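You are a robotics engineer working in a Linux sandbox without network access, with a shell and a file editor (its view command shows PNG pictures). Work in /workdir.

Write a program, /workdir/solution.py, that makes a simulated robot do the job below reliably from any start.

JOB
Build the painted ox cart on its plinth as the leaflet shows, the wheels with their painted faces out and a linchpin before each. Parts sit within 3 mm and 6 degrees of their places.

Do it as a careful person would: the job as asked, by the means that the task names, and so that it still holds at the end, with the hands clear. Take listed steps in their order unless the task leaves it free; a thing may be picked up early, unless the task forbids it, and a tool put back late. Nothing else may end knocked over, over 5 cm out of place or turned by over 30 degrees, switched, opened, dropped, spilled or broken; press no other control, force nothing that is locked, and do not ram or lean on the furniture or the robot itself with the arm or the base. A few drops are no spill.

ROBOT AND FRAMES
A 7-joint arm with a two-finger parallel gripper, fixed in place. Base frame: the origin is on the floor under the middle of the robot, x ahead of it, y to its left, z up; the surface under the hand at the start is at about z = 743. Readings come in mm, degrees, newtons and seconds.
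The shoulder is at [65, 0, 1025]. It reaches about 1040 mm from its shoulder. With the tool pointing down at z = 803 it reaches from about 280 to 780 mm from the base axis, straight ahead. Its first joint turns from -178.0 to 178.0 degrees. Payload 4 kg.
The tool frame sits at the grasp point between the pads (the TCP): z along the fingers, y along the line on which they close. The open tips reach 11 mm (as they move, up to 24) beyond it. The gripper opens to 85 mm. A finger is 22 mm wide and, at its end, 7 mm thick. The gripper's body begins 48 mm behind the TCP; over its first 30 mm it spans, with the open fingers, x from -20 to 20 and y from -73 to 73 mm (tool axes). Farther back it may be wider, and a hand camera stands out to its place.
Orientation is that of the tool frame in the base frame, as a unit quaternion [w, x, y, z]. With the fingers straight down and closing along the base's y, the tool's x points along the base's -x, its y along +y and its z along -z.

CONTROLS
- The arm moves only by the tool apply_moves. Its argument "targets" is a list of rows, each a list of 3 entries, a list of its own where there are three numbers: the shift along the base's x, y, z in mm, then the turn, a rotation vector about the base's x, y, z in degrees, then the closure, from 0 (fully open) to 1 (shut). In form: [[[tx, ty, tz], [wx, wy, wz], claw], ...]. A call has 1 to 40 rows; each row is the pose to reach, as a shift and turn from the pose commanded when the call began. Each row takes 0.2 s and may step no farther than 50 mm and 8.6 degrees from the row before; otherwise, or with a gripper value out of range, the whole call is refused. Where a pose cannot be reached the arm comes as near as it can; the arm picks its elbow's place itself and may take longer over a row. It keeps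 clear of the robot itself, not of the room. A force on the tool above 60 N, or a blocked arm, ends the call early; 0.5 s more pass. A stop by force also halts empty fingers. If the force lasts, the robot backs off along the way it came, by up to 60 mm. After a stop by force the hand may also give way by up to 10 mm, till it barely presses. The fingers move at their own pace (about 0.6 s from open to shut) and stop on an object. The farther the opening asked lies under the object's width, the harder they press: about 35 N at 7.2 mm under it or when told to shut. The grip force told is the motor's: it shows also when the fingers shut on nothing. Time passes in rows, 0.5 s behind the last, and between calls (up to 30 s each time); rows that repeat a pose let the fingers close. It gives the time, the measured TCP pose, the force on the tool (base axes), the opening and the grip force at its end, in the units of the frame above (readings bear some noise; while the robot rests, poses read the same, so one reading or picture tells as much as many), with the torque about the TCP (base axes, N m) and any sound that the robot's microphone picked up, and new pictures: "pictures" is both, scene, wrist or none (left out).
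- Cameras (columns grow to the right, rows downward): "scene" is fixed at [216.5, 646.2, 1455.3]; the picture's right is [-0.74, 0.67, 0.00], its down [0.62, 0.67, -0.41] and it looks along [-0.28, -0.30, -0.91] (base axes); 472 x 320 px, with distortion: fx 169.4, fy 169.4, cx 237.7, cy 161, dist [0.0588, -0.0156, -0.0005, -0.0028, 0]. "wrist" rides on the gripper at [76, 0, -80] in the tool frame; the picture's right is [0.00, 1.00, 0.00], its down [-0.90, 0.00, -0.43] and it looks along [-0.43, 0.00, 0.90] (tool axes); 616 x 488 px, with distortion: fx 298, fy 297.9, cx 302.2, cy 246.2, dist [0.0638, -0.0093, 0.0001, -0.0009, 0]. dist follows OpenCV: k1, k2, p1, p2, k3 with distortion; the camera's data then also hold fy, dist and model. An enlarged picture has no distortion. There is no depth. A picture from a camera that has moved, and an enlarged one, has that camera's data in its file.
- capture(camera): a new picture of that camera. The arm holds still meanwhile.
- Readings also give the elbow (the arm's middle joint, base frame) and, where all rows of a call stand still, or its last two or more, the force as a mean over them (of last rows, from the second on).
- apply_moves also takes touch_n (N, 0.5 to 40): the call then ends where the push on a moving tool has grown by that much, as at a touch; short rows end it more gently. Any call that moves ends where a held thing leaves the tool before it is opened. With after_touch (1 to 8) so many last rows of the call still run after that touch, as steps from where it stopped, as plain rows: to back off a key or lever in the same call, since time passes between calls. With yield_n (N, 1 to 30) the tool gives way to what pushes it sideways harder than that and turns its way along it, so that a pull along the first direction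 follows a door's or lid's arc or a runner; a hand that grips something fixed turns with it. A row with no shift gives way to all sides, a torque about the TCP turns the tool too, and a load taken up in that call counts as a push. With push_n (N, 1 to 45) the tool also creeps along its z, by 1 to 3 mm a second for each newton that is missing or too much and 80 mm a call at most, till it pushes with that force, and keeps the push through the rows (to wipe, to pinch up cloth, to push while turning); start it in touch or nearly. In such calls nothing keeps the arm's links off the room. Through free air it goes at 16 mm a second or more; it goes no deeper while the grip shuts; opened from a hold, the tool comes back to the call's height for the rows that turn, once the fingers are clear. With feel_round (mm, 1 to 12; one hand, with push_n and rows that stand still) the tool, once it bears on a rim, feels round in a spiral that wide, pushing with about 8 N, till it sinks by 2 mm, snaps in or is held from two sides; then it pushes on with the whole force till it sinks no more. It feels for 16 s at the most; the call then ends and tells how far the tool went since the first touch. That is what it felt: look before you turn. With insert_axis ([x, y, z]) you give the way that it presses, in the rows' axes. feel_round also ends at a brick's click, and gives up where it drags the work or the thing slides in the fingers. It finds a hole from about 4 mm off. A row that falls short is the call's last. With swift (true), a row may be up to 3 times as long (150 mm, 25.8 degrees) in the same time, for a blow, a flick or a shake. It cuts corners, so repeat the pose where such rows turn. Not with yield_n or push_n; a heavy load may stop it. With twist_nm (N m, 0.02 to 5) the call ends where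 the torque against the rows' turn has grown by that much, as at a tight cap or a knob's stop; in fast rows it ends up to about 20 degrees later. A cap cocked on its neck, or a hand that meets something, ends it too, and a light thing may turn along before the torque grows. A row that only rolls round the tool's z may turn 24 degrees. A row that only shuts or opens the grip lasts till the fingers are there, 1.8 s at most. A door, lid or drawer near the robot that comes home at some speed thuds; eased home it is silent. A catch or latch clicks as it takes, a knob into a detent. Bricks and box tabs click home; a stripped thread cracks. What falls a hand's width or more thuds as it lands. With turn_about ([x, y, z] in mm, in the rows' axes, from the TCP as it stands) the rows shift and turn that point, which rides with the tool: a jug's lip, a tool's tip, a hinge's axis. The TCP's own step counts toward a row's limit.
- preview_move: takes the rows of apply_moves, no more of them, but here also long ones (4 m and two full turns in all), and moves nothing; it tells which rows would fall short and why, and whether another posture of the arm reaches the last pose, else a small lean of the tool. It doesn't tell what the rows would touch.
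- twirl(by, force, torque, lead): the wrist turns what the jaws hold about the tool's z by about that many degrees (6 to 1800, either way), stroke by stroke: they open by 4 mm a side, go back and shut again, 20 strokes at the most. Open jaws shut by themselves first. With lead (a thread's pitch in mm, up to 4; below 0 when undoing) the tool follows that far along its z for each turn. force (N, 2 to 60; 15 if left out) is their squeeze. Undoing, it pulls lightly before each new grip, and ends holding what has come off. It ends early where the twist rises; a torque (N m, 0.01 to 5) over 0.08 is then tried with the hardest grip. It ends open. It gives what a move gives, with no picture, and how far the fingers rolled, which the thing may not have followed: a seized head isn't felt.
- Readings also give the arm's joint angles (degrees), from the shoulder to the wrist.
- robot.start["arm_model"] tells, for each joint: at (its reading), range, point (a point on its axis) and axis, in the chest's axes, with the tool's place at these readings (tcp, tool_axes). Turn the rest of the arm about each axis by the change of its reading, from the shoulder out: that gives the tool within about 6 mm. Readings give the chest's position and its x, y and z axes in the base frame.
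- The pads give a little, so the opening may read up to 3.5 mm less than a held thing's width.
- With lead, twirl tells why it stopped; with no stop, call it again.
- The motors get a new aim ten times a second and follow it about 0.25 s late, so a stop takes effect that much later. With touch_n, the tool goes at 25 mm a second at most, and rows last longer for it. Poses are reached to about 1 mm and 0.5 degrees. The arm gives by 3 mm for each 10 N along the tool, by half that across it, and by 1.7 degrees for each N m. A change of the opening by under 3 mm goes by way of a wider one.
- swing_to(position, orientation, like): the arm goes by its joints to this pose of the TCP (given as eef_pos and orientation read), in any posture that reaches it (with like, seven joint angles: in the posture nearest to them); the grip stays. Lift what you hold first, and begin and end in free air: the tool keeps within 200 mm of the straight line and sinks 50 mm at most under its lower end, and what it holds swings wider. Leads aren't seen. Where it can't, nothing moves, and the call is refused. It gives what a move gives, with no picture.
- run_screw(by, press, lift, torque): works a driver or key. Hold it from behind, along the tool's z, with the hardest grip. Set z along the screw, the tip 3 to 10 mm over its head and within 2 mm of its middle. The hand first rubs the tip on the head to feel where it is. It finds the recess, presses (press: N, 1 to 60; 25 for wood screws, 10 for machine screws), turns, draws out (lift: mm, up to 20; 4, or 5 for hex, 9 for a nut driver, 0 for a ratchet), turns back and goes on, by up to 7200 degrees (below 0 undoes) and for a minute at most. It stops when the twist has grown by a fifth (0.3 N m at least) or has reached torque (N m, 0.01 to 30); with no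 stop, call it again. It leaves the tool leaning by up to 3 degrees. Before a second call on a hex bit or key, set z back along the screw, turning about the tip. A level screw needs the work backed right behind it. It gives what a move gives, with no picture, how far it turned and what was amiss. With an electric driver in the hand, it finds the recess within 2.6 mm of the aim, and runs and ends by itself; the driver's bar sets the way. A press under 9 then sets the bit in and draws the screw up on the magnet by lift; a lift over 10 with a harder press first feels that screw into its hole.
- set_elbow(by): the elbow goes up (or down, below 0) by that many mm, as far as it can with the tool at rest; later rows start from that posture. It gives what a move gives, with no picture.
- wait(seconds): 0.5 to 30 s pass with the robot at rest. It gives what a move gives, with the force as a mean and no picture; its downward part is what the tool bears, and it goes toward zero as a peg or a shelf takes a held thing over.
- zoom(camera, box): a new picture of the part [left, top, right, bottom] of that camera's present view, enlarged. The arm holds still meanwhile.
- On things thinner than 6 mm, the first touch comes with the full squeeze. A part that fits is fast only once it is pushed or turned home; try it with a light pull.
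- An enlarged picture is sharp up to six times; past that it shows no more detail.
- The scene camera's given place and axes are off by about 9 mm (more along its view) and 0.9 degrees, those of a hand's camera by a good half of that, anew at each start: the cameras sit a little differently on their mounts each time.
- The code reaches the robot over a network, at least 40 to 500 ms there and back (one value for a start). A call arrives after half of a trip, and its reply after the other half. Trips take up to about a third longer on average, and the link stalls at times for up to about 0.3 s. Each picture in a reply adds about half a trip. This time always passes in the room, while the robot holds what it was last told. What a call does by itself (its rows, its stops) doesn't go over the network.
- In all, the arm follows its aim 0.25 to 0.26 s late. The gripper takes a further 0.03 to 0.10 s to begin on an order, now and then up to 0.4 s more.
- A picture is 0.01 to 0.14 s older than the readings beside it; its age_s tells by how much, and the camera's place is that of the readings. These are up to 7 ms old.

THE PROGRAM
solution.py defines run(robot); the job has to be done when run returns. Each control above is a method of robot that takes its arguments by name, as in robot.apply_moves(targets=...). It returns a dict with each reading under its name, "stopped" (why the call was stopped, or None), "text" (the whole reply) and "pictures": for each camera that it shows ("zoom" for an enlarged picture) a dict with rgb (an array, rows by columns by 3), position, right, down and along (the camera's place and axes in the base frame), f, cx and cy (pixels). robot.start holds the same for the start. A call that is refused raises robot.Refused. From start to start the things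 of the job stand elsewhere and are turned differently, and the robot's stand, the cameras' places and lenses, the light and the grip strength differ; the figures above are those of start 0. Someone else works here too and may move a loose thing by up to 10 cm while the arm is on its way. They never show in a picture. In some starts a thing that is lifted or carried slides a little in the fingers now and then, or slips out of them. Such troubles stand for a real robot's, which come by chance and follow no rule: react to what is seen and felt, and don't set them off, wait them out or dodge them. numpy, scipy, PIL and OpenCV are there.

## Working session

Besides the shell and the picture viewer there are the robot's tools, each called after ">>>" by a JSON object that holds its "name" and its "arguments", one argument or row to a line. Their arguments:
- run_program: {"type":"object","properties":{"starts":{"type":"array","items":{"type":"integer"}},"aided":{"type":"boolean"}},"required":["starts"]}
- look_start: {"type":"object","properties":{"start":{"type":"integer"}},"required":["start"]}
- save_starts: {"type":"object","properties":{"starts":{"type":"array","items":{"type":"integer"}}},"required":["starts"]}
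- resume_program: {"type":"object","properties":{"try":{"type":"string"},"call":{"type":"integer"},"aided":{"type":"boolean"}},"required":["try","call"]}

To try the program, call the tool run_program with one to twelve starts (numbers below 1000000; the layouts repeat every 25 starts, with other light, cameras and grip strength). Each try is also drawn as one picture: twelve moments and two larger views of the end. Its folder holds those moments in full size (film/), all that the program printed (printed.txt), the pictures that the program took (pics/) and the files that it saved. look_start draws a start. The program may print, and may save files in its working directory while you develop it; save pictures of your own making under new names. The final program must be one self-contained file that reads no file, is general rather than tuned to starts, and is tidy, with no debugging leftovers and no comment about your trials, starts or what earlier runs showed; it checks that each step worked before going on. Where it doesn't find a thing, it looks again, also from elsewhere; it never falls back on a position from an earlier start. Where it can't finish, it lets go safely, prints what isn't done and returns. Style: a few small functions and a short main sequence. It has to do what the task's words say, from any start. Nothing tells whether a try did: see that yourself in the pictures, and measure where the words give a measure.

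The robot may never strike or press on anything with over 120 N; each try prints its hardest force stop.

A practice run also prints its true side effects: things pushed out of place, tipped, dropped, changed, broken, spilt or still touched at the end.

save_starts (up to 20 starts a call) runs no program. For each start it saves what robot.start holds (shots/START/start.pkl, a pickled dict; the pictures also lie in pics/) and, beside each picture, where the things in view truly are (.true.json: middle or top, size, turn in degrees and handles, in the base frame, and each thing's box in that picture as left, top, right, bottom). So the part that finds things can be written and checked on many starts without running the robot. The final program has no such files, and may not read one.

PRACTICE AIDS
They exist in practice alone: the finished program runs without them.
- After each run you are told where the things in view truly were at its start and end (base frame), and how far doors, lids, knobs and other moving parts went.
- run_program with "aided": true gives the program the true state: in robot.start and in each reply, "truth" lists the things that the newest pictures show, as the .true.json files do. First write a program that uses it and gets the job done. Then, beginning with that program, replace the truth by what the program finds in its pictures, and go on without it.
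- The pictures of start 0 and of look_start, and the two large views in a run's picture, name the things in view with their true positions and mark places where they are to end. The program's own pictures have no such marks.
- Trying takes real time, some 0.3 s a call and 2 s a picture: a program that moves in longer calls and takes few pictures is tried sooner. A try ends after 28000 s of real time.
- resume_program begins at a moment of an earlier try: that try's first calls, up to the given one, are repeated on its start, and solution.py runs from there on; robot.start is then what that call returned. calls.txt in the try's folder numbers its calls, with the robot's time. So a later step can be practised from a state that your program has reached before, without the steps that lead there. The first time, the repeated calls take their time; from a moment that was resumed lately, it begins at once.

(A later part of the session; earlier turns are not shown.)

```bash
cd /workdir && cat src/70_build.py
```

```text
# ---------------------------------------------------------------- moving a part

def let_go(bench, opening, door, top):
    """Opens the fingers, slides them off through a door and rises over a height."""
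    arm = bench.arm
    arm.grip(opening)
    arm.probe(motion(door) @ arm.aim, 4, 8)
    arm.go(*bench.way_up(arm.aim, top + 30))


def feel_for_floor(arm, grip):
    """Sets the open fingers so that their tips, which reach farther as they shut, just meet the floor under a part."""
    growth = (tip_reach(grip.width) - tip_reach(grip.opening)) * -grip.tool[2, 2]
    touched = arm.probe(raised(grip.tool, -growth - 6), step=1, force=2.5)
    arm.go(raised(arm.aim, growth) if touched else raised(grip.tool, -1.5))


def grasp(bench, grip):
    """Comes down on a part, looking at it on the way, and shuts the fingers on it."""
    arm, part, views = bench.arm, grip.part, []
    top = highest([part])
    arm.grip(grip.opening)
    bench.travel(bench.overhead(motion(grip.door) @ grip.tool, bench.ceiling))
    bench.watch(part, views)
    bench.check_around(part, views[-1])
    arm.go(*bench.way_up(motion(grip.door) @ grip.tool, top + 8)[::-1])
    bench.watch(part, views)
    before = motion(grip.door) @ grip.tool
    arm.go(raised(before, max(arm.aim[2, 3] - before[2, 3] - 3, 0)))
    if not (arm.probe(before) or arm.probe(grip.tool)) or length((grip.tool - arm.pose)[:3, 3]) < 2.5:
        if grip.bite < 4.5:
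            feel_for_floor(arm, grip)
        arm.grip(0)
        if -4 < arm.width - grip.width < 6:
            return
    bench.doubt(bench.cart[0] if part in bench.cart else part)
    let_go(bench, grip.opening, grip.door, top)
    raise Setback(f"the fingers did not get hold of the {part.name}")


def stroke(bench, part, start, door, shift, pressing):
    """Shifts a part with the shut fingers: they push it from behind, or press on it and draw it along."""
    arm, before = bench.arm, motion(door) @ start
    note("stroke", part.name, start, door, shift, pressing)
    arm.grip(0)
    bench.travel(bench.overhead(before, bench.ceiling))
    arm.go(bench.way_up(before, bench.ceiling)[0], raised(before, max(highest([part]) - lowest(bench.load(before)), 0)))
    touched = arm.probe(before, force=2) or arm.probe(raised(start, -7 * pressing), 1.5, 2)
    if not pressing:
        arm.go(raised(arm.aim, touched * 1.5))
        arm.probe(motion(shift) @ arm.aim, 5, 6)
    elif touched:
        arm.move(motion(shift) @ arm.aim, 3, push_n=3, insert_axis=[0, 0, -1])
    part.pose = motion((arm.pose - start)[:3, 3] * [1, 1, 0]) @ part.pose
    bench.doubt(part)
    arm.move(motion([0, 0, 2] - 3 * unit(shift)) @ arm.aim)
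    let_go(bench, 0, door, highest([part]))


def is_hung(part, seat):
    """Tells whether a part that goes home sideways has begun to do so."""
    gap, _ = seat.offset(part.pose)
    return abs(seat.way[2]) < 0.5 and gap < seat.depth and seat.holds(part, gap, 12)


def fetch(bench, grip, targets):
    """Takes a part in the fingers and, unless it hangs on its way to the first target already, lifts it."""
    arm, part = bench.arm, grip.part
    grasp(bench, grip)
    anchor = motion(put(inv(arm.pose) @ grip.tool, [0, 0, 0]) * [1, 0, 1]) @ inv(grip.hold)
    tip = turn_between(anchor, inv(arm.pose) @ part.pose)
    bench.take_out(part)
    bench.held = Held(part, anchor, grip.width, SKEWED if length(tip) > 2 else GRIPPED, targets)
    if not is_hung(part, targets[0]):
        arm.go(motion(grip.lift) @ arm.aim, step=4)
        if length(tip) > 2:
            arm.go(*bench.way_up(arm.aim, TABLE + 50))
            bench.held.track(bench.look(), bench.things, [np.r_[0, 0, 0, tip * share] for share in (0.5, 1)])


def line_up(bench, seat, out, aside=(0, 0, 0)):
    """Brings the held part to a distance before its seat; backs off a little if it touches something on the way."""
    arm, in_hand = bench.arm, bench.held.at
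    tool = motion(aside) @ seat.pose(out) @ inv(in_hand)
    if length(turn_between(arm.pose, tool)) < 0.6:
        tool = arm.shifted_to(tool, put(in_hand, seat.leads[0]))
    if arm.probe(tool, force=5):
        arm.go(motion(-3 * seat.way) @ arm.aim)


def carry(bench, seat):
    """Brings the held part before a seat, looking at both on the way."""
    arm, held, views = bench.arm, bench.held, []
    top = highest(bench.group_of(seat.host)) if seat.host else TABLE + 30
    near = seat.pose(seat.depth + 12) @ inv(held.at)
    aside = near[:3, 1] * [1, 1, 0] * np.sign(near[:3, 1] @ (arm.shoulder - near[:3, 3])) * 70
    stands = [bench.overhead(motion(aside * share) @ near, top + 25) for share in (1, -1, 0)]
    bench.travel(next((stand for stand in stands if bench.is_clear([stand], 10)), stands[-1]))
    bench.watch(seat.host, views)
    arm.go(*bench.way_up(seat.pose(seat.depth + 12) @ inv(held.at), top + 20)[::-1])
    for out in (12, 5):
        line_up(bench, seat, seat.depth + out)
        bench.watch(seat.host, views)


def insert(bench, seat):
    """Feeds the held part home. Where it catches, the hand looks, then feels for the way in or lines it up again."""
    arm, held, aside = bench.arm, bench.held, np.zeros(3)

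    def feed(out, **options):
        return arm.probe(motion((seat.offset(bench.held_pose)[0] - out) * seat.way) @ arm.aim, **options)

    def look():
        bench.watch(seat.host, [])
        return seat.offset(bench.held_pose)

    for _ in range(7):
        line_up(bench, seat, np.clip(seat.offset(bench.held_pose)[0], 0, seat.depth + 0.5) + 2.5, aside)
        touched = feed(-9, step=1.3, force=3)
        gap, miss = caught_at, caught_miss = seat.offset(bench.held_pose)
        if gap > seat.near or not touched:
            caught_at, _ = gap, miss = look()
            if touched and gap > seat.depth + 10:
                break
            if touched and gap > seat.near and length(miss - caught_miss) < 1.5:
                arm.feel_for_hole(seat.way)
                gap, miss = look()
        note("gap", caught_at, gap, inv(seat.pose()) @ bench.held_pose, held.slid, touched)
        if touched and gap < seat.near and length(miss) < 3.5:
            return
        if length(miss) >= 3.5 and gap < seat.depth:
            feed(seat.depth + 3, force=15)
        aside = -miss * (gap < caught_at - 2 and length(miss) < 3)
    feed(seat.depth + 15, force=15)
    if seat.host:
        bench.doubt(bench.group_of(seat.host)[0])
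    raise Setback(f"the {held.part.name} does not go home")


def is_seated(bench, part, seat, views):
    """Fits a part to the pictures, from the seat and from its last pose; tells whether they show it on the seat."""
    found = []
    for start, handicap in ((seat.pose(), 0), (part.pose, 0.03)):
        part.pose = start
        found.append((fit([Body([part], SETTLING)], views, bench.things, (4, 2, 1)) - handicap, part.pose))
    quality, at = max(found, key=lambda entry: entry[0])
    part.pose = rolled_up(part.name, at)
    note("confirm", quality, inv(seat.pose()) @ at, part.name)
    return quality > 0.5 and seat.holds(part) and (part.name != "wheel" or faces_right(part, views, bench.things))


def confirm(bench, part, seat):
    """Looks at a doubted part from three sides, and clears the doubt if it is on the seat."""
    views = [bench.look(), *bench.close_views(part.middle, (50, -50), 0, 230)]
    if seat.host and not bench.track(bench.group_of(seat.host), views[:]):
        bench.miss(bench.group_of(seat.host)[0])
    if is_seated(bench, part, seat, views):
        del bench.doubted[part]


def deliver(bench, targets):
    """Takes the held part to the best of the targets, sets it there and lets go."""
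    held = bench.held
    choices = (choose_seat(bench, held.part.name, inv(at), held.width, targets) for at in (held.at, held.anchor))
    _, seat, opening, door = next((choice for choice in choices if choice[1]), [None] * 4)
    if not seat:
        raise Setback(f"there is no place for the {held.part.name} as it is held")
    held.places.append(seat.pose())
    if not is_hung(Thing(held.part.name, bench.held_pose), seat):
        carry(bench, seat)
    insert(bench, seat)
    bench.release(bench.held_pose)
    let_go(bench, opening, door, highest([held.part]))
    confirm(bench, held.part, seat)


def set_down(bench):
    """Lowers the held part on a free spot of the table, however it is held, and lets go."""
    arm, held, spot = bench.arm, bench.held, bench.free_spot()
    tool = motion(turn=[0, 0, heading(spot - arm.shoulder) - heading(arm.aim[:3, 3] - arm.shoulder)]) @ arm.aim
    tool = motion(spot - put(tool @ held.at, held.part.shape.middle)) @ tool
    bench.travel(raised(tool, bench.table.height + 40 - lowest(bench.load(tool))))
    arm.probe(raised(arm.aim, -65), step=2, force=3)
    bench.release(bench.held_pose)
    let_go(bench, min(held.width + 20, 85), -40 * arm.aim[:3, 2], highest([held.part]))


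# ---------------------------------------------------------------- building

def slide_plinth(bench, shifts):
    """Slides the plinth by a post, the axle or the pole, by the first of the shifts that there is room for."""
    arm, cart = bench.arm, bench.cart
    others, grip = [MAST, *bench.besides(cart)], choose_grip(bench, cart[:3])
    free = (shift for shift in shifts if arm.reaches(motion(shift + grip.door) @ grip.tool)
            and all(clearance(Thing(thing.name, motion(shift * share) @ thing.pose), others) > 3
                    for thing in cart for share in (0.3, 0.65, 1)))
    if not grip or (shift := next(free, None)) is None:
        return
    note("slide", grip.part.name, grip.tool, shift, bench.drawn)
    grasp(bench, grip)
    gripped_at = arm.pose
    arm.move(motion(shift + 3 * unit(shift)) @ arm.aim, step=4)
    shift = (arm.pose - gripped_at)[:3, 3] * [1, 1, 0]
    for thing in cart:
        thing.pose = motion(shift) @ thing.pose
    bench.drawn += shift
    arm.move(arm.pose)
    let_go(bench, grip.opening, grip.door, highest(cart))
    bench.watch(cart[0], [])


def bring_into_reach(bench, name, seats):
    """Draws the plinth nearer if a seat is too far out."""
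    if not within_reach(bench.arm, name, seats):
        inward = unit((bench.arm.shoulder - seats[0].pose()[:3, 3]) * [1, 1, 0])
        shifts = (put(pose(rz=turn), size * inward) for size in range(10, 200, 10) for turn in (0, 20, -20, 40, -40))
        slide_plinth(bench, (shift for shift in shifts if within_reach(bench.arm, name, seats, shift - 6 * inward)))


def put_back(bench):
    """Slides a plinth that was drawn into reach back to near its old place."""
    if length(bench.drawn) > 30:
        bench.clear_doubts()
        slide_plinth(bench, [-bench.drawn * share for share in np.arange(1, 0, -0.1)])


def plan(bench, parts, seats):
    """A grip on one of the parts (or None), and where that may be taken: to the seats, or to a rest for a new grip."""
    if grip := choose_grip(bench, parts, seats, 10.5):
        return grip, seats
    targets = seats + detours_for(bench, parts[0].name, seats)
    return choose_grip(bench, parts, targets), targets


def take_up(bench, name, seats):
    """Fetches a loose part, one that has strayed first. If no grip is found or grips fail, it is shifted first."""
    parts = bench.strayed(name)[:1] or bench.loose(name)
    grip, targets = plan(bench, parts, seats)
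    if (not grip or len(bench.fumbles) > 1) and (way := choose_stroke(bench, parts[0])):
        bench.fumbles.clear()
        stroke(bench, parts[0], *way)
    elif grip:
        note("plan", name, grip.cost, grip.tool, "lean", lean_of(grip.tool), grip.width, grip.opening, grip.slant, len(targets) - len(seats))
        bench.fumbles.append(grip.tool)
        fetch(bench, grip, targets)
        bench.fumbles.clear()
    else:
        bench.doubt(parts[0])
        raise Setback(f"there is no grip on the {name}")


def work_on(bench, step):
    """Takes a step of the leaflet one stage further."""
    name, seats = STEPS[step][0], seats_for(bench, *STEPS[step])
    if not bench.held:
        bring_into_reach(bench, name, seats)
        take_up(bench, name, seats)
    elif bench.held.setbacks < 4:
        deliver(bench, bench.held.targets if bench.held.setbacks < 2 else detours_for(bench, name, seats))
    else:
        set_down(bench)


def undone(bench):
    return [step for step in range(len(STEPS)) if step not in bench.mounted.values()]


def advance(bench):
    """Finds what is not known, then works on the next step; of like ones, the farthest comes first.

    A step is done once a part has been seen on its seat.
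    """
    if not bench.table:
        bench.survey()
    bench.clear_doubts()
    name = STEPS[undone(bench)[0]][0]
    seats = {step: seats_for(bench, *STEPS[step])[0] for step in undone(bench) if STEPS[step][0] == name}
    for step, part in itertools.product(seats, bench.loose(name)):
        if seats[step].holds(part):
            return bench.mount(part, step, seats[step].frame @ seats[step].at)
    work_on(bench, max(seats, key=lambda step: length(seats[step].pose()[:3, 3] - bench.arm.shoulder)))


def attempt(bench, action):
    """Does an action and takes note of a setback. A part that was lost is sought under the hand first."""
    try:
        action(bench)
    except (Setback, bench.arm.robot.Refused) as setback:
        print(f"Setback: {setback}.")
        if bench.held and (isinstance(setback, Slip) or bench.arm.width < 1.2):
            fallen = Thing(bench.held.part.name, bench.held_pose)
            note("DROPPED", fallen.name, fallen.pose)
            bench.release(raised(fallen.pose, bench.table.height - lowest([fallen])))
        elif bench.held:
            bench.held.setbacks += 1


def build(bench):
    """Goes on till every step is done, or many attempts in a row have brought no new one."""
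    most = idle = 0
    while undone(bench) and idle < 24:
        attempt(bench, advance)
        most, idle = max(most, len(bench.mounted)), 0 if len(bench.mounted) > most else idle + 1


def inspect(bench):
    """Looks at the finished cart from all round; a part that is not seen on its seat is looked at from near."""
    views = bench.close_views(put(bench.cart[0].pose, [0, -40, 110]), (90, 30, -30, -90), 0, 290)
    if not (views and bench.track(bench.cart, views[:])):
        bench.miss(bench.cart[0])
    for part, step in list(bench.mounted.items()):
        seat = seats_for(bench, *STEPS[step])[0]
        if step >= UNCOVERED and not is_seated(bench, part, seat, views):
            part.pose = seat.pose()
            bench.doubt(part)
            confirm(bench, part, seat)


def retire(bench):
    """Sets down what is still held, and lifts the hand clear of everything."""
    if bench.held:
        set_down(bench)
    bench.arm.go(*bench.way_up(bench.arm.aim, bench.ceiling + 80))


def run(robot):
    bench = Bench(robot)
    build(bench)
    if not undone(bench):
        attempt(bench, inspect)
        build(bench)
    for action in (put_back, put_back, retire):
        attempt(bench, action)
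    missing = [STEPS[step][0] for step in undone(bench)]
    print(f"Not done: {', '.join(missing)}." if missing else "The ox cart is built.")
```

```bash
cd /workdir && cat src/50_bench.py src/40_arm.py
```

```text
# ---------------------------------------------------------------- the bench

TABLE = 743.5
CAMERA = pose_of([77, 0, -82], np.c_[[0, 1, 0], [-0.9023, 0, -0.431], [-0.431, 0, 0.9023]])
MAST = Thing("mast", pose())

# How far things may shift and turn in a fit.
SLIDING = [5, 5, 0, 0, 0, 3]
SEATED = [0.5, 0.5, 0, 0, 0, 0.7]
SETTLING = [1.5, 1.5, 1.5, 1, 1, 2]
GRIPPED = [0.8, 0.4, 0.8, 0.7, 3, 0.7]
SKEWED = [3, 1.5, 3, 4, 4, 1.5]


def aimed(point, yaw, pitch, distance):
    """The tool's pose that has the camera look at a point from a distance."""
    camera = facing_down(yaw, pitch) @ CAMERA
    camera[:3, 3] = point - distance * camera[:3, 2]
    return camera @ inv(CAMERA)


class Held:
    """A part in the fingers: where it sat in the tool's frame when they shut, and how it has slid since."""

    def __init__(self, part, anchor, width, play, targets):
        self.part, self.anchor, self.width, self.play = part, anchor, width, np.array(play)
        self.at, self.slid, self.places = anchor, np.zeros(6), [part.pose]
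        self.targets, self.setbacks = targets, 0

    def track(self, view, scene, guesses=()):
        """Fits the part to a picture: as it was gripped, slid down between the pads, and as otherwise guessed."""
        tool, rider = view.riders[0].pose, view.riders[1]
        downward = tool @ pose(z=tip_reach(self.width) - 6, ry=heading(-tool[2, [2, 0]]))
        sideways, _, down, _, pivot, _ = np.eye(6)

        def attempt(slid, handicap, loose=6):
            rider.pose = tool @ self.anchor
            body = Body([rider], self.play + loose * down, downward)
            body.move(slid)
            quality = fit([body], [view], scene, (4, 2, 1, 0.7))
            return quality - handicap - max(-body.moved[2] - 1, 0) / 15, body.moved, inv(tool) @ rider.pose

        results = [attempt(self.slid * (1 - down), 0.03 * (self.slid[2] > 3), 0)]
        results += [attempt(guess, 0.02) for guess in (self.slid, *guesses)]
        results += [attempt(self.slid + by * down, 0.04 + by / 200) for by in (5, 10, 15, 21)]
        if max(quality for quality, *_ in results) < 0.5:
            jolts = [7 * sideways, 12 * pivot, 24 * pivot]
            results += [attempt(self.slid + side * jolt, 0.2) for jolt in jolts for side in (1, -1)]
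        quality, slid, at = max(results, key=lambda result: result[0])
        if quality > 0.3:
            self.slid, self.at = slid, at
        rider.pose = tool @ self.at


class Bench:
    """What is known of the things: they stand in groups that slide as one. The plinth's group is the cart."""

    def __init__(self, robot):
        self.arm, self.lens, self.rng = Arm(robot), Lens(), np.random.default_rng(0)
        self.table, self.groups = None, []
        self.held, self.doubted, self.mounted, self.drawn = None, {}, {}, np.zeros(3)
        self.strays, self.fumbles = set(), []  # Parts that have left their places; the latest grips that failed.

    @property
    def things(self):
        return [thing for group in self.groups for thing in group]

    @property
    def cart(self):
        return next(group for group in self.groups if group[0].name == "plinth")

    @property
    def held_pose(self):
        return self.arm.pose @ self.held.at

    def group_of(self, thing):
        return next(group for group in self.groups if thing in group)

    def besides(self, things):
        return [thing for thing in self.things if thing not in things]

    def loose(self, name):
        return [thing for thing in self.besides(self.cart) if thing.name == name]

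    def strayed(self, name):
        return [part for part in self.loose(name) if part in self.strays]

    def take_out(self, part):
        self.mounted.pop(part, None)
        self.groups = [[thing for thing in group if thing is not part] for group in self.groups if group != [part]]

    def mount(self, part, step, at):
        """Counts a part to the cart, and a step as done."""
        self.take_out(part)
        self.cart.append(part)
        self.mounted[part], part.pose = step, at

    def doubt(self, thing, places=()):
        """Notes that a thing has to be found again; a part may have left its group, perhaps for one of the places."""
        if thing.name in PARTS:
            self.take_out(thing)
            self.groups.append([thing])
            self.strays.add(thing)
        self.doubted[thing] = list(places)

    def release(self, at):
        """Notes that the held part has left the hand, perhaps for this pose."""
        held, self.held = self.held, None
        held.part.pose = at
        self.doubt(held.part, held.places)

    def free_spot(self):
        """A spot on the table at a handy distance that is far from the things and from the table's edge."""
        spots = self.table.spots
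        taken = np.vstack([put(thing.pose, thing.shape.sparse)[:, :2] for thing in [MAST, *self.things]])
        room = np.minimum(cKDTree(taken).query(spots[:, :2])[0], self.table.margin(spots))
        far = np.abs(length((spots - self.arm.shoulder)[:, :2]) - 520)
        return spots[np.argmax(np.minimum(room, 180) - far ** 2 / 600)]

    def load(self, tool):
        """The hand and what it holds, with the tool at a pose."""
        hand = Thing("hand", tool, hand_shape(max(round(self.arm.width), 0)))
        return [hand, Thing(self.held.part.name, tool @ self.held.at)] if self.held else [hand]

    def look(self):
        if self.held and self.arm.width < 1.2:
            raise Slip("the fingers are empty")
        return View(self.arm.robot.capture(camera="wrist")["pictures"]["wrist"], self.lens, self.load(self.arm.pose))

    # Moving about.

    @property
    def ceiling(self):
        """A height over everything on the table but the leaflet."""
        things = [thing for thing in self.things if thing.name != "leaflet"]
        return (highest(things) if things else TABLE + 150) + (70 if self.doubted else 20)

    def overhead(self, tool, height):
        """The pose above this one where nothing of the load is under a height, moved into reach if need be."""
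        tool = raised(tool, max(height - lowest(self.load(tool)), 0))
        outward = unit((tool[:3, 3] - self.arm.shoulder) * [1, 1, 0])
        shifted = (motion(outward * by) @ tool for size in range(0, 200, 10) for by in (-size, size))
        return next(filter(self.arm.reaches, shifted), tool)

    def way_up(self, tool, height):
        """Two poses that take the load over a height: straight up as far as the arm reaches, then the rest."""
        top = self.overhead(tool, height)
        straight = (raised(tool, by) for by in np.arange(top[2, 3] - tool[2, 3], 0, -10))
        return next(filter(self.arm.reaches, straight), tool), top

    def is_clear(self, tools, gap):
        return all(clearance(rider, [MAST, *self.things], gap) >= gap for tool in tools for rider in self.load(tool))

    def travel(self, goal):
        """Goes to a pose over the tops of the things on the table."""
        arm, ceiling = self.arm, self.ceiling
        for extra in (0, 20, 45, 80, 130, 200, 290, 400):
            (bend, up), (drop, over) = self.way_up(arm.aim, ceiling + extra), self.way_up(goal, ceiling + extra)
            swept = [arm.tool_at(joints) for joints in np.linspace(arm.joints(up), arm.joints(over), 14)]
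            if (min(lowest(self.load(tool)) for tool in swept) > ceiling - 5 and self.is_clear(swept[1:-1], 15)
                    and self.is_clear(between(bend, up, 4)[1:] + between(over, drop, 4) + between(drop, goal, 5), 2)):
                arm.go(bend, up)
                arm.swing(over)
                return arm.go(drop, goal)
        raise Setback("there is no clear way for the hand")

    def views_from(self, tools):
        views = []
        if not self.held and self.arm.closure:
            self.arm.go(*self.way_up(self.arm.aim, self.ceiling))
            self.arm.grip(85)
        for tool in filter(self.arm.reaches, tools):
            try:
                self.travel(tool)
                views.append(self.look())
            except Slip:
                raise
            except Setback as setback:
                print(f"A view is left out: {setback}.")
        return views

    # Finding things.

    def wide_views(self, azimuths=(78, 50, 22, -6, -34), radius=560):
        spots = [put(pose(*self.arm.shoulder[:2], rz=azimuth), [radius, 0, TABLE]) for azimuth in azimuths]
        return self.views_from([aimed(spot, azimuth, 25.5, 490) for spot, azimuth in zip(spots, azimuths)])

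    def close_views(self, point, yaws, pitch, distance):
        """Views of a point from some sides; the tool's pitch is changed where the arm would not reach."""
        azimuth, tools = heading(point - self.arm.shoulder), []
        for yaw in yaws:
            stances = (aimed(point, azimuth + yaw * share, pitch + more, distance)
                       for share, more in itertools.product((1, 0.6), (0, 15, -15, 30, -30, 45)))
            tools += itertools.islice(filter(self.arm.reaches, stances), 1)
        return self.views_from(tools)

    def telling_views(self, part):
        """Near views of a part from four quarters, in each from where the most of it shows."""
        points, normals, _ = part.shape.skin
        points, normals = put(part.pose, points + part.shape.middle), normals @ part.pose[:3, :3].T
        azimuth, others, tools = heading(part.middle - self.arm.shoulder), self.besides([part]), []

        def shown(tool):
            eye = (tool @ CAMERA)[:3, 3]
            unhidden = cast(others, eye, unit(points - eye))[0] > length(points - eye) - 2
            return unhidden @ np.maximum((normals * unit(eye - points)).sum(1), 0)

        for yaws in np.arange(-150, 151, 20).reshape(4, 4):
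            stances = (aimed(part.middle, azimuth + yaw, pitch, 250) for yaw in yaws for pitch in (-15, -5, 10, 25, 40))
            free = [tool for tool in stances if self.arm.reaches(tool) and self.is_clear([tool], 15)]
            tools += sorted(free, key=shown)[-1:]
        return self.views_from(tools)

    def find_kits(self, views):
        """Places every kit anew; gives the names of those that were not seen."""
        self.groups, missing = [], []
        for kits in (KITS, SMALL_KITS):
            overview = Overview(views, (420, 150), 700, TABLE, self.things)
            for kit in kits:
                rating, things = search(kit, overview, self.things)
                if rating > 0.25:
                    self.groups.append(things)
                elif kit[0][0] != "tin":
                    missing.append(kit[0][0])
        return missing

    def calibrate(self, views, slacks):
        bodies = [Body(group, [5, 5, 1, 0, 0, 2]) for group in self.groups if group[0].name not in ("tin", "leaflet")]
        fit(bodies, views, self.things, slacks, mount_play=1.0)

    def survey(self):
        """Finds everything on the table, and learns how the camera sits on its mount."""
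        views = self.wide_views()
        self.lens.balance(views)
        self.find_kits(views)
        if any(group[0].name == "plinth" for group in self.groups):
            point = self.cart[0].middle - [0, 0, 27]
            views += self.close_views(point, (90, 0, -90), 0, 270) + self.close_views(point, (-90,), 45, 280)
        self.calibrate(views, (14, 8, 4, 2, 1))
        if self.find_kits(views):
            views += self.wide_views((-20, 8, 36, 64, 88), 450)
            if missing := self.find_kits(views):
                raise Setback(f"these were not found: {', '.join(missing)}")
        self.calibrate(views, (3, 1.5, 1))
        self.table = Table(views, [group[0] for group in self.groups if group[0].name not in ("tin", "leaflet")])
        for group in self.groups:
            self.settle(group, views)

    def settle(self, group, views):
        """Sets a group that was just found on the table's top, and a wheel in its rest the right way round."""
        sink = motion([0, 0, self.table.height - lowest(group)])
        for thing in group:
            thing.pose = sink @ thing.pose
        if group[-1].name == "wheel":
            self.check_faces(group[-1], views + self.close_views(group[-1].middle, (60, -60), -10, 280))

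    def check_faces(self, wheel, views):
        if not faces_right(wheel, views, self.things):
            wheel.pose = wheel.pose @ pose(12, rz=180)

    def find_group(self, group):
        """Searches for a group round its last place, then on the whole table."""
        kit, others = [(thing.name, inv(group[0].pose) @ thing.pose) for thing in group], self.besides(group)
        around, rating = np.r_[group[0].middle[:2], self.table.height], 0
        if views := self.close_views(around, (0, 50), 20, 400):
            rating, found = search(kit, Overview(views, around, 280, around[2], others), others)
        if rating < 0.4:
            views += self.wide_views()
            rating, found = search(kit, Overview(views, (420, 150), 700, around[2], others), others)
        if rating < 0.3:
            raise Setback(f"the {group[0].name} was not found")
        for thing, twin in zip(group, found):
            thing.pose = twin.pose
        self.settle(group, views)

    def find_part(self, part, places):
        """Searches for a part round its last place, then more widely and from lower down, and checks it from near."""
        around, known, views = np.r_[part.middle[:2], self.table.height + 30], self.besides([part]), []
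        last = part.pose
        for enough, more_views in ((0.58, partial(self.close_views, around, (100, 35, -35, -100), -5, 330)),
                                   (0.48, self.wide_views),
                                   (0.36, partial(self.close_views, around, (45, 135, -135, -45), -25, 380))):
            views += more_views()
            rating, part.pose = locate(part.name, views, known, self.table, last, places) if views else (0, last)
            if rating > 0.3 and (near := self.telling_views(part)):
                rating, part.pose = locate(part.name, near, known, self.table, part.pose, places)
                if rating > enough:
                    return self.check_faces(part, near) if part.name == "wheel" else None
            part.pose = last
        raise Setback(f"the {part.name} was not found")

    def clear_doubts(self):
        """Finds the doubted things again, the parts last."""
        for thing in sorted(self.doubted, key=lambda thing: thing.name in PARTS):
            print(f"Looking for the {thing.name}.")
            if thing.name in PARTS:
                self.find_part(thing, self.doubted[thing])
            else:
                self.find_group(self.group_of(thing))
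            del self.doubted[thing]

    def trial_fit(self, group, view):
        """A body of copies of a group's things, fitted to a picture; if they fit badly, from farther off too."""
        trials = []
        for slacks in ((6, 3, 1.5, 0.7), (24, 12, 6, 3, 1.5, 0.7)):
            trials.append(Body([Thing(thing.name, thing.pose) for thing in group], np.multiply(SLIDING, slacks[0] / 6)))
            if fit(trials[-1:], [view], self.besides(group) + trials[-1].things, slacks) > 0.75:
                break
        return trials[-1] if trials[-1].quality > trials[0].quality + 0.08 and trials[-1].seen > 80 else trials[0]

    def track(self, group, views):
        """Fits a group to the pictures; tells whether the last of them has it there, or shows too little of it."""
        trial = self.trial_fit(group, views[-1])
        if trial.quality < 0.35:
            return trial.seen < 20
        change = trial.things[0].pose @ inv(group[0].pose)
        if length(trial.moved[:2]) > 1.5:
            del views[:-1]
        for thing in group:
            thing.pose = change @ thing.pose
        if views[1:]:
            fit([Body(group, SLIDING)], views, self.things, (2, 1))
        return True

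    def watch(self, thing, views):
        """Adds a picture to the views, and fits what is held and a thing with its group to it."""
        views.append(self.look())
        if self.held:
            self.held.track(views[-1], self.things)
        if thing:
            group = self.group_of(thing)
            if not self.track(group, views):
                self.miss(group[0])
            if thing is not group[0]:
                body = Body([thing], SEATED)
                quality = fit([body], views[-2:], self.things, (1.5, 1, 0.7))
                if quality < 0.25 and body.seen > 30 and thing not in self.mounted:
                    self.miss(thing)

    def check_around(self, thing, view):
        """Makes sure that the groups near a thing are still there."""
        for group in self.groups:
            if thing not in group and group[0].name != "leaflet" and clearance(thing, group, 150) < 150:
                trial = self.trial_fit(group, view)
                if trial.quality < 0.25 and trial.seen > 50 or length(trial.moved[:2]) > 8:
                    self.miss(group[0])

    def miss(self, thing):
        self.doubt(thing)
        raise Setback(f"the {thing.name} is not where it was")


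# ---------------------------------------------------------------- the arm

class Setback(Exception):
    """A step did not go as planned."""


class Slip(Setback):
    """What was held has left the fingers."""


@lru_cache(4096)
def facing_down(yaw, pitch=0.0):
    """The tool's axes with its x toward yaw; a pitch swings the fingers toward that side."""
    return pose(rz=yaw) @ pose(rx=180) @ pose(ry=pitch)


class Arm:
    """The robot's controls in terms of poses, and a model of the arm with its elbow up."""

    def __init__(self, robot):
        self.robot, self.reading, self.closure = robot, robot.start, 0.0
        self.aim, model = self.pose, robot.start["arm_model"]
        points = np.array(model["point"])
        self.shoulder = np.r_[points[0, :2], points[1, 2]] + robot.start["chest position"]
        self.links = length(np.array([points[3] - points[1], points[5] - points[3], model["tcp"] - points[5]]))
        self.limits = np.array(model["range"], float) + [8, -8]
        self.limits[3] = 19, self.limits[3, 1] + 4

    @property
    def pose(self):
        turn = Rotation.from_quat(np.roll(self.reading["orientation"], -1))
        return pose_of(self.reading["eef_pos"], turn.as_matrix())

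    @property
    def width(self):
        return self.reading["gripper_width"]

    def joints(self, tool):
        upper, fore, hand = self.links
        wrist = tool[:3, 3] - hand * tool[:3, 2] - self.shoulder
        bend = np.arccos(np.clip((wrist @ wrist - upper ** 2 - fore ** 2) / (2 * upper * fore), -1, 1))
        lean = np.arctan2(length(wrist[:2]), wrist[2]) - np.arctan2(fore * np.sin(bend), upper + fore * np.cos(bend))
        rest = (pose(ry=np.degrees(lean + bend), rz=heading(wrist)).T @ tool)[:3, :3]
        roll = wrap(2 * heading(rest[:2, 2])) / 2
        rest = pose(rz=-roll)[:3, :3] @ rest
        return np.array([heading(wrist), np.degrees(lean), 0, np.degrees(bend), -roll,
                         heading(rest[[2, 0], 2]), wrap(heading(rest[1, [1, 0]] * [-1, 1]))])

    def tool_at(self, joints):
        at = pose(*self.shoulder)
        for roll, bend, link in zip(joints[0:6:2] * [1, -1, -1], joints[1::2], self.links):
            at = at @ pose(ry=bend, rz=roll) @ pose(z=link)
        return at @ pose(rz=180 - joints[6])

    def reaches(self, tool):
        joints, wrist = self.joints(tool), put(tool, [0, 0, -self.links[2]]) - self.shoulder
        return ((joints > self.limits[:, 0]) & (joints < self.limits[:, 1])).all() and length(wrist[:2]) > 200

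    def call(self, control, aim, **arguments):
        """Runs a control that is to end at the pose aim; tells why it stopped early, if it did."""
        self.reading = getattr(self.robot, control)(**arguments)
        stop, line = self.reading["stopped"], (aim - self.aim)[:3, 3]
        strayed = length((aim - self.pose)[:3, 3]) > 15 or length(turn_between(aim, self.pose)) > 5
        if stop and "row's line" in stop:
            aim = part_way(self.aim, aim, np.clip(line @ (self.pose - self.aim)[:3, 3] / (line @ line + 1e-9), 0, 1))
        elif stop or strayed or "push_n" in arguments:
            aim = self.pose
        self.aim = aim
        if stop and "left the tool" in stop:
            raise Slip("a part slipped out of the fingers")
        return stop

    def follow(self, tools, **options):
        rows = [[(tool - self.aim)[:3, 3].tolist(), turn_between(self.aim, tool).tolist(), self.closure]
                for tool in tools]
        return self.call("apply_moves", tools[-1], targets=rows, **options)

    def move(self, tool, step=20.0, **options):
        """Goes straight to a pose in rows of about step mm; tells why it stopped early, if it did."""
        count = max(length((tool - self.aim)[:3, 3]) / step, length(turn_between(self.aim, tool)) / 5)
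        return self.follow(between(self.aim, tool, min(int(count) + 2, 41))[1:], **options) if count > 0.01 else None

    def go(self, *tools, step=20.0):
        """Goes straight from pose to pose through free air."""
        for tool in tools:
            if self.move(tool, step):
                raise Setback(f"a move was stopped: {self.reading['stopped']}")

    def probe(self, tool, step=3.0, force=4.0):
        """Goes slowly toward a pose; tells whether it touched something first."""
        return bool(self.move(tool, step, touch_n=force))

    def feel_for_hole(self, way):
        """Pushes lightly one way and feels round until what is held sinks in."""
        self.follow([self.aim] * 2, push_n=2.5, feel_round=3, insert_axis=way.tolist())

    def swing(self, tool):
        """Goes to a pose by the joints, in legs that stay near their chords; in rows where a swing is refused."""
        start, end = np.array(self.reading["joint angles"]), self.joints(tool)
        stops = np.linspace(start, end, int(length((end - start) * [1, 0.7, 0.7, 0.7, 0.6, 0.6, 0.4]) / 70) + 2)
        for first, last in zip(stops, stops[1:]):
            via = self.tool_at(last)
            turn = np.roll(Rotation.from_matrix(via[:3, :3]).as_quat(), 1)
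            try:
                self.call("swing_to", via, position=via[:3, 3].tolist(), orientation=turn.tolist(), like=last.tolist())
            except self.robot.Refused:
                path = [self.tool_at(joints) for joints in np.linspace(first, last, 40)]
                self.follow(path if length(last - first) > 60 else path[1::2])
            if self.reading["stopped"]:
                raise Setback(f"a swing was stopped: {self.reading['stopped']}")

    def grip(self, width):
        closure = float(np.clip(1 - width / 85, 0, 1))
        if closure != self.closure:
            self.closure = closure
            self.follow([self.aim] * 2)

    def shifted_to(self, tool, point):
        """The aim that, with no turn, brings a point of the tool's frame where it would be at a pose."""
        return pose_of(put(tool, point) - self.pose[:3, :3] @ point, self.aim[:3, :3])
```

```bash
cd /workdir && cat src/60_plan.py
```

```text
# ---------------------------------------------------------------- grips and seats

class Kind:
    """How a part may be gripped, how it may lie on the table, and how it goes home.

    The twins are the turns that leave the part the same. It goes home over a depth, the way that its own axes give,
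    with the points leads going first. From as near as near, it finds the rest of the way by itself.
    """

    def __init__(self, spots, twins, lying, depth, near, way=(0, 0, -1), leads=((0, 0, 0),)):
        self.spots, self.twins, self.lying = spots, twins, lying
        self.depth, self.near, self.way, self.leads = depth, near, np.array(way), leads


def turns(step, axis="rz"):
    return [pose(**{axis: angle}) for angle in range(0, 360, step)]


def across(width, frames, cost=0.0, sides=turns(180), room=1000):
    """Spots to grip, the better first: the pads close along each frame's y, on a width, with room under its z."""
    return [(width, cost + 0.4 * rank, frame @ side, room) for rank, frame in enumerate(frames) for side in sides]


def board_spots(*xs):
    return across(5, [pose(x, 0, 45) for x in xs]) + across(61, [pose(0, y, 30.5, rx=90) for y in (2.5, -2.5)], 4)


UPRIGHT, ON_SIDE = pose(), pose(rx=90)
KINDS = {
    "plinth": Kind(across(16, [pose(0, -210, 80, rz=90)]) + across(20, [pose(z=60)]), [], [], 0, 0),
    "axle": Kind(across(20, [pose(x, 0, 14) for x in (0, 25, -25)])
                 + across(49, [pose(x, 0, 28, rz=90) for x in (33.3, -33.3)], 4, room=8)
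                 + across(13, [pose(x, 0, 10, rx=roll) for roll in (90, 60, 120) for x in (72, -72)], 8),
                 turns(180), [UPRIGHT, ON_SIDE, pose(rx=-90)], 46, 15),
    "pole": Kind(across(16, [pose(0, y, 7, rz=90 * np.sign(y)) for y in (55, 45, 20, -45, -20, -60)], 0, [pose()])
                 + across(14, [pose(0, y, 7, ry=90) @ pose(rz=90) for y in (0, 20, -20, -50)], 4),
                 [pose(), pose(z=14, ry=180)], [UPRIGHT, pose(ry=90)], 40, 7, leads=[(0, 82.5, 7), (0, -127.5, 7)]),
    "bed": Kind(across(40, [pose(0, y, z, rz=90) for z in (29, 38) for y in (0, 25, -25)], room=13),
                turns(180), [UPRIGHT], 12, 5),
    "wheel": Kind(across(12, [pose(6, rx=roll) @ pose(z=51, rz=90) for roll in (0, 30, -30)])
                  + across(26, [pose(17, ry=90)], 4, turns(30), room=5),
                  turns(15, "rx"), [pose(ry=-90)], 38, 2, way=(-1, 0, 0)),
    "linchpin": Kind(across(12, [pose(z=z) for z in (12, 9, 15)]) + across(38, [pose(z=1, rx=90)], 30),
                     turns(20), [pose(ry=90)], 18, 6, leads=[(0, 0, -16)]),
    "stake": Kind(across(18, [pose(z=z) for z in (43, 30)], 0, turns(90)),
                  turns(90), [ON_SIDE], 14, 6, leads=[(0, 0, -14)]),
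    "long board": Kind(board_spots(0, 20, -20, 40, -40), turns(180), [ON_SIDE], 60, 25),
    "short board": Kind(board_spots(0, 12, -12), turns(180), [ON_SIDE], 60, 25),
    "yoke": Kind(across(16, [pose(z=17)], room=11) + across(14, [pose(x, 0, 16.8, rx=90) for x in (35, -35)], 4),
                 turns(180), [UPRIGHT, ON_SIDE], 22, 4),
}

# The leaflet's steps: a part, the part that it sits on, and its seat there.
STEPS = [("axle", "plinth", pose(z=66.8)), ("pole", "axle", pose(0, -82.5, 20)), ("bed", "plinth", pose(z=100.8)),
         *[("wheel", "axle", side @ pose(58.5, 0, 9.7)) for side in turns(180)],
         *[("linchpin", "axle", side @ pose(84, 0, 16.5)) for side in turns(180)],
         *[("stake", "bed", pose(45 * i, 69 * j, 16)) for i, j in FOUR],
         *[("long board", "bed", side @ pose(45, 0, 16, rz=90)) for side in turns(180)],
         *[("short board", "bed", side @ pose(0, 69, 16)) for side in turns(180)],
         ("yoke", "plinth", pose(0, -210, 94.8))]
PARTS = {name for name, _, _ in STEPS}
UNCOVERED = 5  # From this step on, the parts stay in reach to the end.


class Seat:
    """A place for a part: a pose on a host (None: on the table), which it reaches over a depth along a way."""

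    def __init__(self, host, at, depth, near, way=(0, 0, -1), leads=((0, 0, 0),), twin=pose(), cost=0.0):
        self.host, self.at, self.twin, self.cost = host, at, twin, cost
        self.depth, self.near, self.own_way, self.leads = depth, near, np.array(way), leads

    @property
    def frame(self):
        return self.host.pose if self.host else np.eye(4)

    @property
    def way(self):
        return self.frame[:3, :3] @ self.own_way

    def pose(self, out=0.0):
        """The part's pose on the seat, or a distance before it."""
        at = self.at @ self.twin
        at[:3, 3] -= out * self.own_way
        return self.frame @ at

    def offset(self, at):
        """How far a part at a pose still has to go, and the shift that would bring its first lead in line."""
        misses = put(self.pose(), self.leads) - put(at, self.leads)
        gaps = misses @ self.way
        return gaps.max(), misses[0] - gaps[0] * self.way

    def holds(self, part, out=0.0, tolerance=3.5):
        """Tells whether a part is on the seat, or a distance before it, as any of its twins."""
        wanted = Thing(part.name, self.pose(out))
        misfit = cKDTree(put(wanted.pose, part.shape.points)).query(put(part.pose, part.shape.sparse))[0].max()
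        return length(wanted.middle - part.middle) < tolerance and misfit < tolerance + 2


class PoleSeat(Seat):
    """The pole lies in the axle's notch and points at the plinth's front peg."""

    def __init__(self, plinth, *args, **options):
        super().__init__(*args, **options)
        self.plinth = plinth

    @property
    def frame(self):
        peg_in_host = put(inv(self.host.pose) @ self.plinth.pose, [0, -210, 0])
        return self.host.pose @ pose(rz=heading(peg_in_host) + 90)


def seats_for(bench, name, host_name, at):
    """A step's seat, once for each of the part's twins."""
    kind, host = KINDS[name], next(thing for thing in bench.cart if thing.name == host_name)
    make = partial(PoleSeat, bench.cart[0]) if name == "pole" else Seat
    return [make(host, at, kind.depth, kind.near, at[:3, :3] @ kind.way, kind.leads, twin) for twin in kind.twins]


class Grip:
    """A way to take a part: hold is the tool's pose on it, once the pads have tipped the part by slant.

    Till then the part is off their middle by skew. They bite so deep on so wide a spot. The hand comes with the
    opening and by the way of door, and takes the part off by the shift lift.
    """

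    def __init__(self, part, hold, slant, skew, width, bite, cost):
        self.part, self.hold, self.slant, self.skew = part, hold, slant, skew
        self.width, self.bite, self.cost = width, bite, cost
        self.opening = self.door = self.lift = None

    @property
    def tool(self):
        return self.part.pose @ self.slant @ self.hold


def lean_of(tool):
    return np.degrees(np.arccos(np.clip(-tool[2, 2], -1, 1)))


def lean_cost(tool):
    return (lean_of(tool) / 25) ** 2 if lean_of(tool) < 97 else np.inf


def strain(arm, tool):
    """What a stretched arm and a far turn of the first joint cost at a pose."""
    joints = arm.joints(tool)
    return (max(35 - joints[3], 0) / 12) ** 2 + (max(joints[0] - 92, 0) / 6) ** 2


def doors(tool):
    """The shifts by which the hand may leave a pose before it rises, with their prices: upward, or backward."""
    upward = [(0, 25 * unit([0, 0, 1] - tool[2, 1] * tool[:3, 1]))] if abs(tool[2, 1]) < 0.6 else []
    return upward + [(by / 50, -by * tool[:3, 2]) for by in (30, 70, 130) if lean_of(tool) > 10]


def way_out(at, door):
    """Some poses on the way from a pose through a door and up."""
    return [motion(door * share + [0, 0, up]) @ at for share, up in ((0.5, 0), (1, 0), (1, 35), (1, 80), (1, 140))]


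def room_at(tools, opening, part, things):
    """The least gap, up to 5, between the hand at these poses and the things; 0 if it touches the part or the table."""
    room = 5
    for tool in tools:
        hand = Thing("hand", tool, hand_shape(opening))
        room = clearance(hand, [MAST, *things], room)
        if room < 1.2 or lowest([hand]) < TABLE or clearance(hand, [part], 0.5) < 0.5:
            return 0
    return room


def room_for(tool, width, part, things, skew=0):
    """What it costs that the hand is cramped round a part, with the best opening and door for it."""
    best = (np.inf, 0, None)
    if clearance(Thing("hand", tool, hand_shape(width)), things, 1) < 0:
        return best
    for gap, price in ((8, 0), (5, 0.3), (14, 0.6), (22, 1), (3, 1.5)):
        opening = min(width + 2 * (gap + skew), 85)
        at_part = room_at([tool], opening, part, things) if price < best[0] else 0
        for toll, door in doors(tool):
            if at_part and price + toll + (5 - at_part) ** 2 / 4 < best[0]:
                if room := min(at_part, room_at(way_out(tool, door), opening, part, things)):
                    best = min(best, (price + toll + (5 - room) ** 2 / 4, opening, door), key=lambda one: one[0])
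    return best


def lift_for(grip, things):
    """The price and the shift that take a gripped part off without running it into something."""
    part = Thing(grip.part.name, grip.part.pose @ grip.slant)
    least = clearance(part, things, 2) - 1.5
    lifts = [(toll, door + [0, 0, 3]) for toll, door in doors(grip.tool)]
    lifts.insert(int(abs(grip.tool[2, 1]) < 0.6), (0, np.array([0, 0, 28.0])))
    free = (lift for lift in lifts
            if all(clearance(Thing(part.name, at), things, 2) > least for at in way_out(part.pose, lift[1])))
    return next(free, (10, lifts[0][1]))


# Where a spot may lie on the pads, the better first: its distance from their middle line and from their tips.
BITES = np.array(sorted(itertools.product(range(-8, 9), np.arange(2.25, 8.1, 0.25)),
                        key=lambda at: -min(11 - abs(at[0]), at[1]) - (at[1] - abs(at[0])) / 100))


def pads_on(width, floors):
    """The tool's pose in a spot's frame, and how deep the pads bite, such that the finger tips clear the floors.

    Each floor is given as its normal and the spot's height over it.
    """
    fits = np.ones(len(BITES), bool)
    for (x, y, z), height in floors:
        fits &= height + BITES @ [x, z] - 11 * abs(x) - (width / 2 + 9) * abs(y) > 1.6
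    aside, bite = BITES[fits.argmax()]
    return motion([aside, 0, bite - tip_reach(width)]), min(11 - abs(aside), bite) * fits.any()


def grips_on(part, tilt):
    """The grips on a part as it lies, in which it is tipped by tilt as the pads close."""
    floor = lowest([part])
    for width, cost, frame, room in KINDS[part.name].spots:
        placed = part.pose @ frame
        pivot = np.r_[placed[:2, 3], floor if width < 6 else placed[2, 3]]
        tip = motion(turn=tilt * unit(np.cross([0, 0, 1], placed[:3, 1])), about=pivot)
        skew = round(length((tip @ placed - placed)[:3, 3]))
        for pitch in range(-180, 180, 10):
            pitched = facing_down(0, pitch)
            spot = tip @ placed @ pitched
            if lean_of(spot) < 72 and skew < 18:
                back, bite = pads_on(width, [(spot[2, :3], spot[2, 3] - floor), (pitched[2, :3], room)])
                if bite:
                    yield Grip(part, frame @ pitched @ back, inv(part.pose) @ tip @ part.pose, skew, width, bite,
                               cost + lean_cost(spot) + (tilt / 3) ** 2 + max(4.5 - bite, 0) ** 2 / 4)


def choose_seat(bench, name, hold, width, seats, limit=np.inf):
    """The cheapest of the seats for a part held so: its cost, the seat (or None), and the hand's opening and door."""
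    arm, options, best = bench.arm, [], (limit, None, 0, None)
    for seat in seats:
        home = seat.pose() @ hold
        cost = seat.cost + lean_cost(home)
        if cost < limit and arm.reaches(home) and arm.reaches(seat.pose(seat.depth + 12) @ hold):
            options.append((cost + strain(arm, home), seat, home))
    for cost, seat, home in sorted(options, key=lambda option: option[0]):
        if cost < best[0]:
            price, opening, door = room_for(home, width, Thing(name, seat.pose()), bench.things)
            if cost + price < best[0] and arm.reaches(motion(door) @ home):
                best = (cost + price, seat, opening, door)
    return best


def is_like(a, b):
    return length((a - b)[:3, 3]) < 10 and length(turn_between(a, b)) < 25


def grip_cost(bench, grip, seats, limit):
    """The whole cost of a grip, with that of the best seat for it if seats are given; inf if it is over the limit."""
    arm, others, cost = bench.arm, bench.besides([grip.part]), grip.cost
    onward = min(seat.cost + lean_cost(seat.pose() @ grip.hold) for seat in seats) if seats else 0
    if cost + onward > limit - 0.01 or not arm.reaches(grip.tool) or not arm.reaches(raised(grip.tool, 25)):
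        return np.inf
    price, grip.opening, grip.door = room_for(grip.tool, grip.width, grip.part, others, grip.skew)
    cost += price + strain(arm, grip.tool) + 6 * sum(is_like(grip.tool, failed) for failed in bench.fumbles)
    if cost + onward >= limit:
        return np.inf
    price, grip.lift = lift_for(grip, others)
    if not seats:
        return cost + price
    onward, seat, *_ = choose_seat(bench, grip.part.name, grip.hold, grip.width, seats, limit - cost - price)
    return cost + price + onward if seat else np.inf


def choose_grip(bench, parts, seats=(), limit=np.inf):
    """The cheapest grip on one of the parts that (if seats are given) can bring it to one of them, or None."""
    best = None
    for tilt in sorted(range(-20, 21, 4), key=abs):
        if (tilt / 3) ** 2 < limit:
            for grip in sorted((grip for part in parts for grip in grips_on(part, tilt)), key=lambda grip: grip.cost):
                if grip.cost < limit and (cost := grip_cost(bench, grip, seats, limit)) < limit:
                    best, limit, grip.cost = grip, cost, cost
    return best


def within_reach(arm, name, seats, shift=(0, 0, 0)):
    """Tells whether a part, in its best grip, can be brought over one of the seats, were they shifted."""
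    holds = [KINDS[name].spots[0][2] @ facing_down(0, pitch) @ pose(z=-16) for pitch in (0, 20, -20)]
    return any(arm.reaches(motion(shift) @ seat.pose(seat.depth + 20) @ hold) for seat in seats for hold in holds)


def standing(name, turn):
    """The pose of a part that is turned so and stands with its middle over the origin."""
    thing = Thing(name, turn)
    return motion(-np.r_[thing.middle[:2], lowest([thing])]) @ turn


def rests_for(bench, name):
    """Free places to set a part down and take a new grip, the better first: in its rack, or on the table."""
    on_end = [at @ standing(name, pose(ry=90)) for _, at in BOARD_SLOTS] if "board" in name else []
    slots = {"board rack": [at for other, at in BOARD_SLOTS if "board" in name] + on_end,
             "stake rack": [at for other, at in STAKE_SOCKETS if other == name],
             "wheel rest": [WHEEL_IN_REST[1][1]] * (name == "wheel")}
    rests = [Seat(rack, motion(turn=[0, 0, turn], about=Thing(name, at).middle) @ at, 18, 6)
             for rack in bench.things for at in slots.get(rack.name, ()) for turn in (0, 180)]
    spot = bench.free_spot()
    rests += [Seat(None, motion(spot) @ turn @ standing(name, lying), 0, 20)
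              for lying in KINDS[name].lying for turn in turns(45)]
    others = bench.besides(bench.strayed(name)[:1])
    return [rest for rest in rests if clearance(Thing(name, rest.pose(rest.depth + 8)), others) > 5]


def detours_for(bench, name, seats):
    """The rests, once for each of the part's twins, each with the cost of going on from there to one of the seats."""
    detours = []
    for rank, rest in enumerate(rests_for(bench, name)):
        grip = choose_grip(bench, [Thing(name, rest.pose())], seats, 24)
        cost = 5 + (grip.cost if grip else 40 + rank / 4)
        detours += [Seat(rest.host, rest.at, rest.depth, rest.near, twin=twin, cost=cost) for twin in KINDS[name].twins]
    return detours


# ---------------------------------------------------------------- shifting a part that cannot be gripped

def bearings(bench, part, step):
    """Headings all round, first those that run along or across the things nearest to a part."""
    near = sorted(bench.besides([part]), key=lambda thing: clearance(part, [thing], 30))[:2]
    return [heading(thing.pose[:3, 0]) + turn for thing in near for turn in (0, 90, 180, 270)] + [*range(0, 360, step)]


def shifts_for(bench, part):
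    """Shifts that a part is free to make, first those that give it the most room; ties are broken by chance.

    A part that is high up only gets a nudge, which may tip it, so its upper half alone counts.
    """
    others, high_up = [MAST, *bench.besides([part])], lowest([part]) > bench.table.height + 30
    own, *walls = (put(thing.pose, thing.shape.sparse) for thing in [part, *others])
    own, walls = (points[points[:, 2] > (part.middle[2] - 3) * high_up, :2] for points in (own, np.vstack(walls)))
    walls, least, found = cKDTree(walls), np.clip(clearance(part, others), -3, 1) - 1.5, []
    for yaw in bearings(bench, part, 15):
        chance, way, shift = bench.rng.random(), put(pose(rz=yaw), [1, 0, 0]), None
        for size in [14] if high_up else range(6, 160, 6):
            if not high_up and clearance(Thing(part.name, motion(size * way) @ part.pose), others, 1) < least:
                break
            if high_up or size in (18, 42, 72, 108, 156):
                room = np.sqrt(np.minimum(walls.query(own + size * way[:2])[0], 45)).mean()
                to_edge = bench.table.margin(own + size * way[:2]).min()
                found.append((room - size / 250 - max(30 - to_edge, 0) / 15 + 0.2 * chance, size * way))
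    return [shift for _, shift in sorted(found, key=lambda entry: -entry[0])]


def finger_tips(at, yaw, pitch):
    """The tool's pose that has the lowest edge of the shut fingers at a pose."""
    return at @ facing_down(yaw, pitch) @ pose(11 * np.sign(pitch), 0, -tip_reach(0))


def presses_on(part, yaws):
    """Poses of the shut fingers on the level top of a part, first the upright ones near its middle."""
    points, normals, _ = part.shape.skin
    top = put(part.pose, points[normals @ part.pose[2, :3] > 0.97] + part.shape.middle)
    spots = top[[length((top - part.middle)[:, :2]).argmin(), *spread_out(top, 14)]] if len(top) else []
    presses = [(length((spot - part.middle)[:2]) / 4 + abs(pitch) / 3, finger_tips(motion(spot), yaw, pitch))
               for spot in spots for yaw in yaws for pitch in (0, 30, -30, 55, -55)]
    return [press for _, press in sorted(presses, key=lambda entry: entry[0])]


def pushes_on(part, shift, rng):
    """Poses of the shut fingers just behind a part that is to be shifted, first upright ones at its middle."""
    frame, pushes = pose(*part.middle[:2], lowest([part]), rz=heading(shift)), []
    x, y, z = put(inv(frame) @ part.pose, part.shape.points).T
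    stances = [*itertools.product((90, 270), (0, 20, -20, 40, -40)), (0, 0), (180, 0), (0, -25), (180, 25)]
    for aside, height in itertools.product(range(-56, 57, 8), (1.5, 8, 14, 20, 35, 50)):
        if (met := (np.abs(y - aside) < 5) & (z > height + 2.5)).any():
            cost, spot = abs(aside) / 8 + 2 * rng.random(), frame @ motion([x[met].min(), aside, height])
            pushes += [(cost + abs(pitch) / 10 + back / 5, spot @ motion([-back, 0, 0]), yaw, pitch)
                       for back in (12, 18) for yaw, pitch in stances]
    return (finger_tips(*push[1:]) for push in sorted(pushes, key=lambda entry: entry[0]))


def choose_stroke(bench, part):
    """How the shut fingers can shift a part: their first pose, the door to it, the shift, and if they press on it."""
    others = [MAST, *bench.besides([part])]

    def has_room(tools, things=others):
        return all(bench.arm.reaches(tool) and clearance(Thing("hand", tool, hand_shape(0)), things, 2) > 0.8
                   for tool in tools)

    def ways_in(starts, count):
        things = [part, *others]
        found = ((start, door) for start in starts if has_room([start], things)
                 for _, door in doors(start)[:2] if has_room(way_out(start, door)[:4], things))
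        return itertools.islice(found, count)

    presses = list(ways_in((raised(press, 1.5) for press in presses_on(part, bearings(bench, part, 30))), 100))
    for shift in shifts_for(bench, part)[:30]:
        for pressing, ways in ((False, ways_in(pushes_on(part, shift, bench.rng), 40)), (True, presses)):
            for start, door in ways:
                end = motion(shift + 8 * unit(shift)) @ start
                if has_room(between(end, start, int(length(shift) / 12) + 3) + way_out(end, door)[:3]):
                    return start, door, (end - start)[:3, 3], pressing
    return None
```

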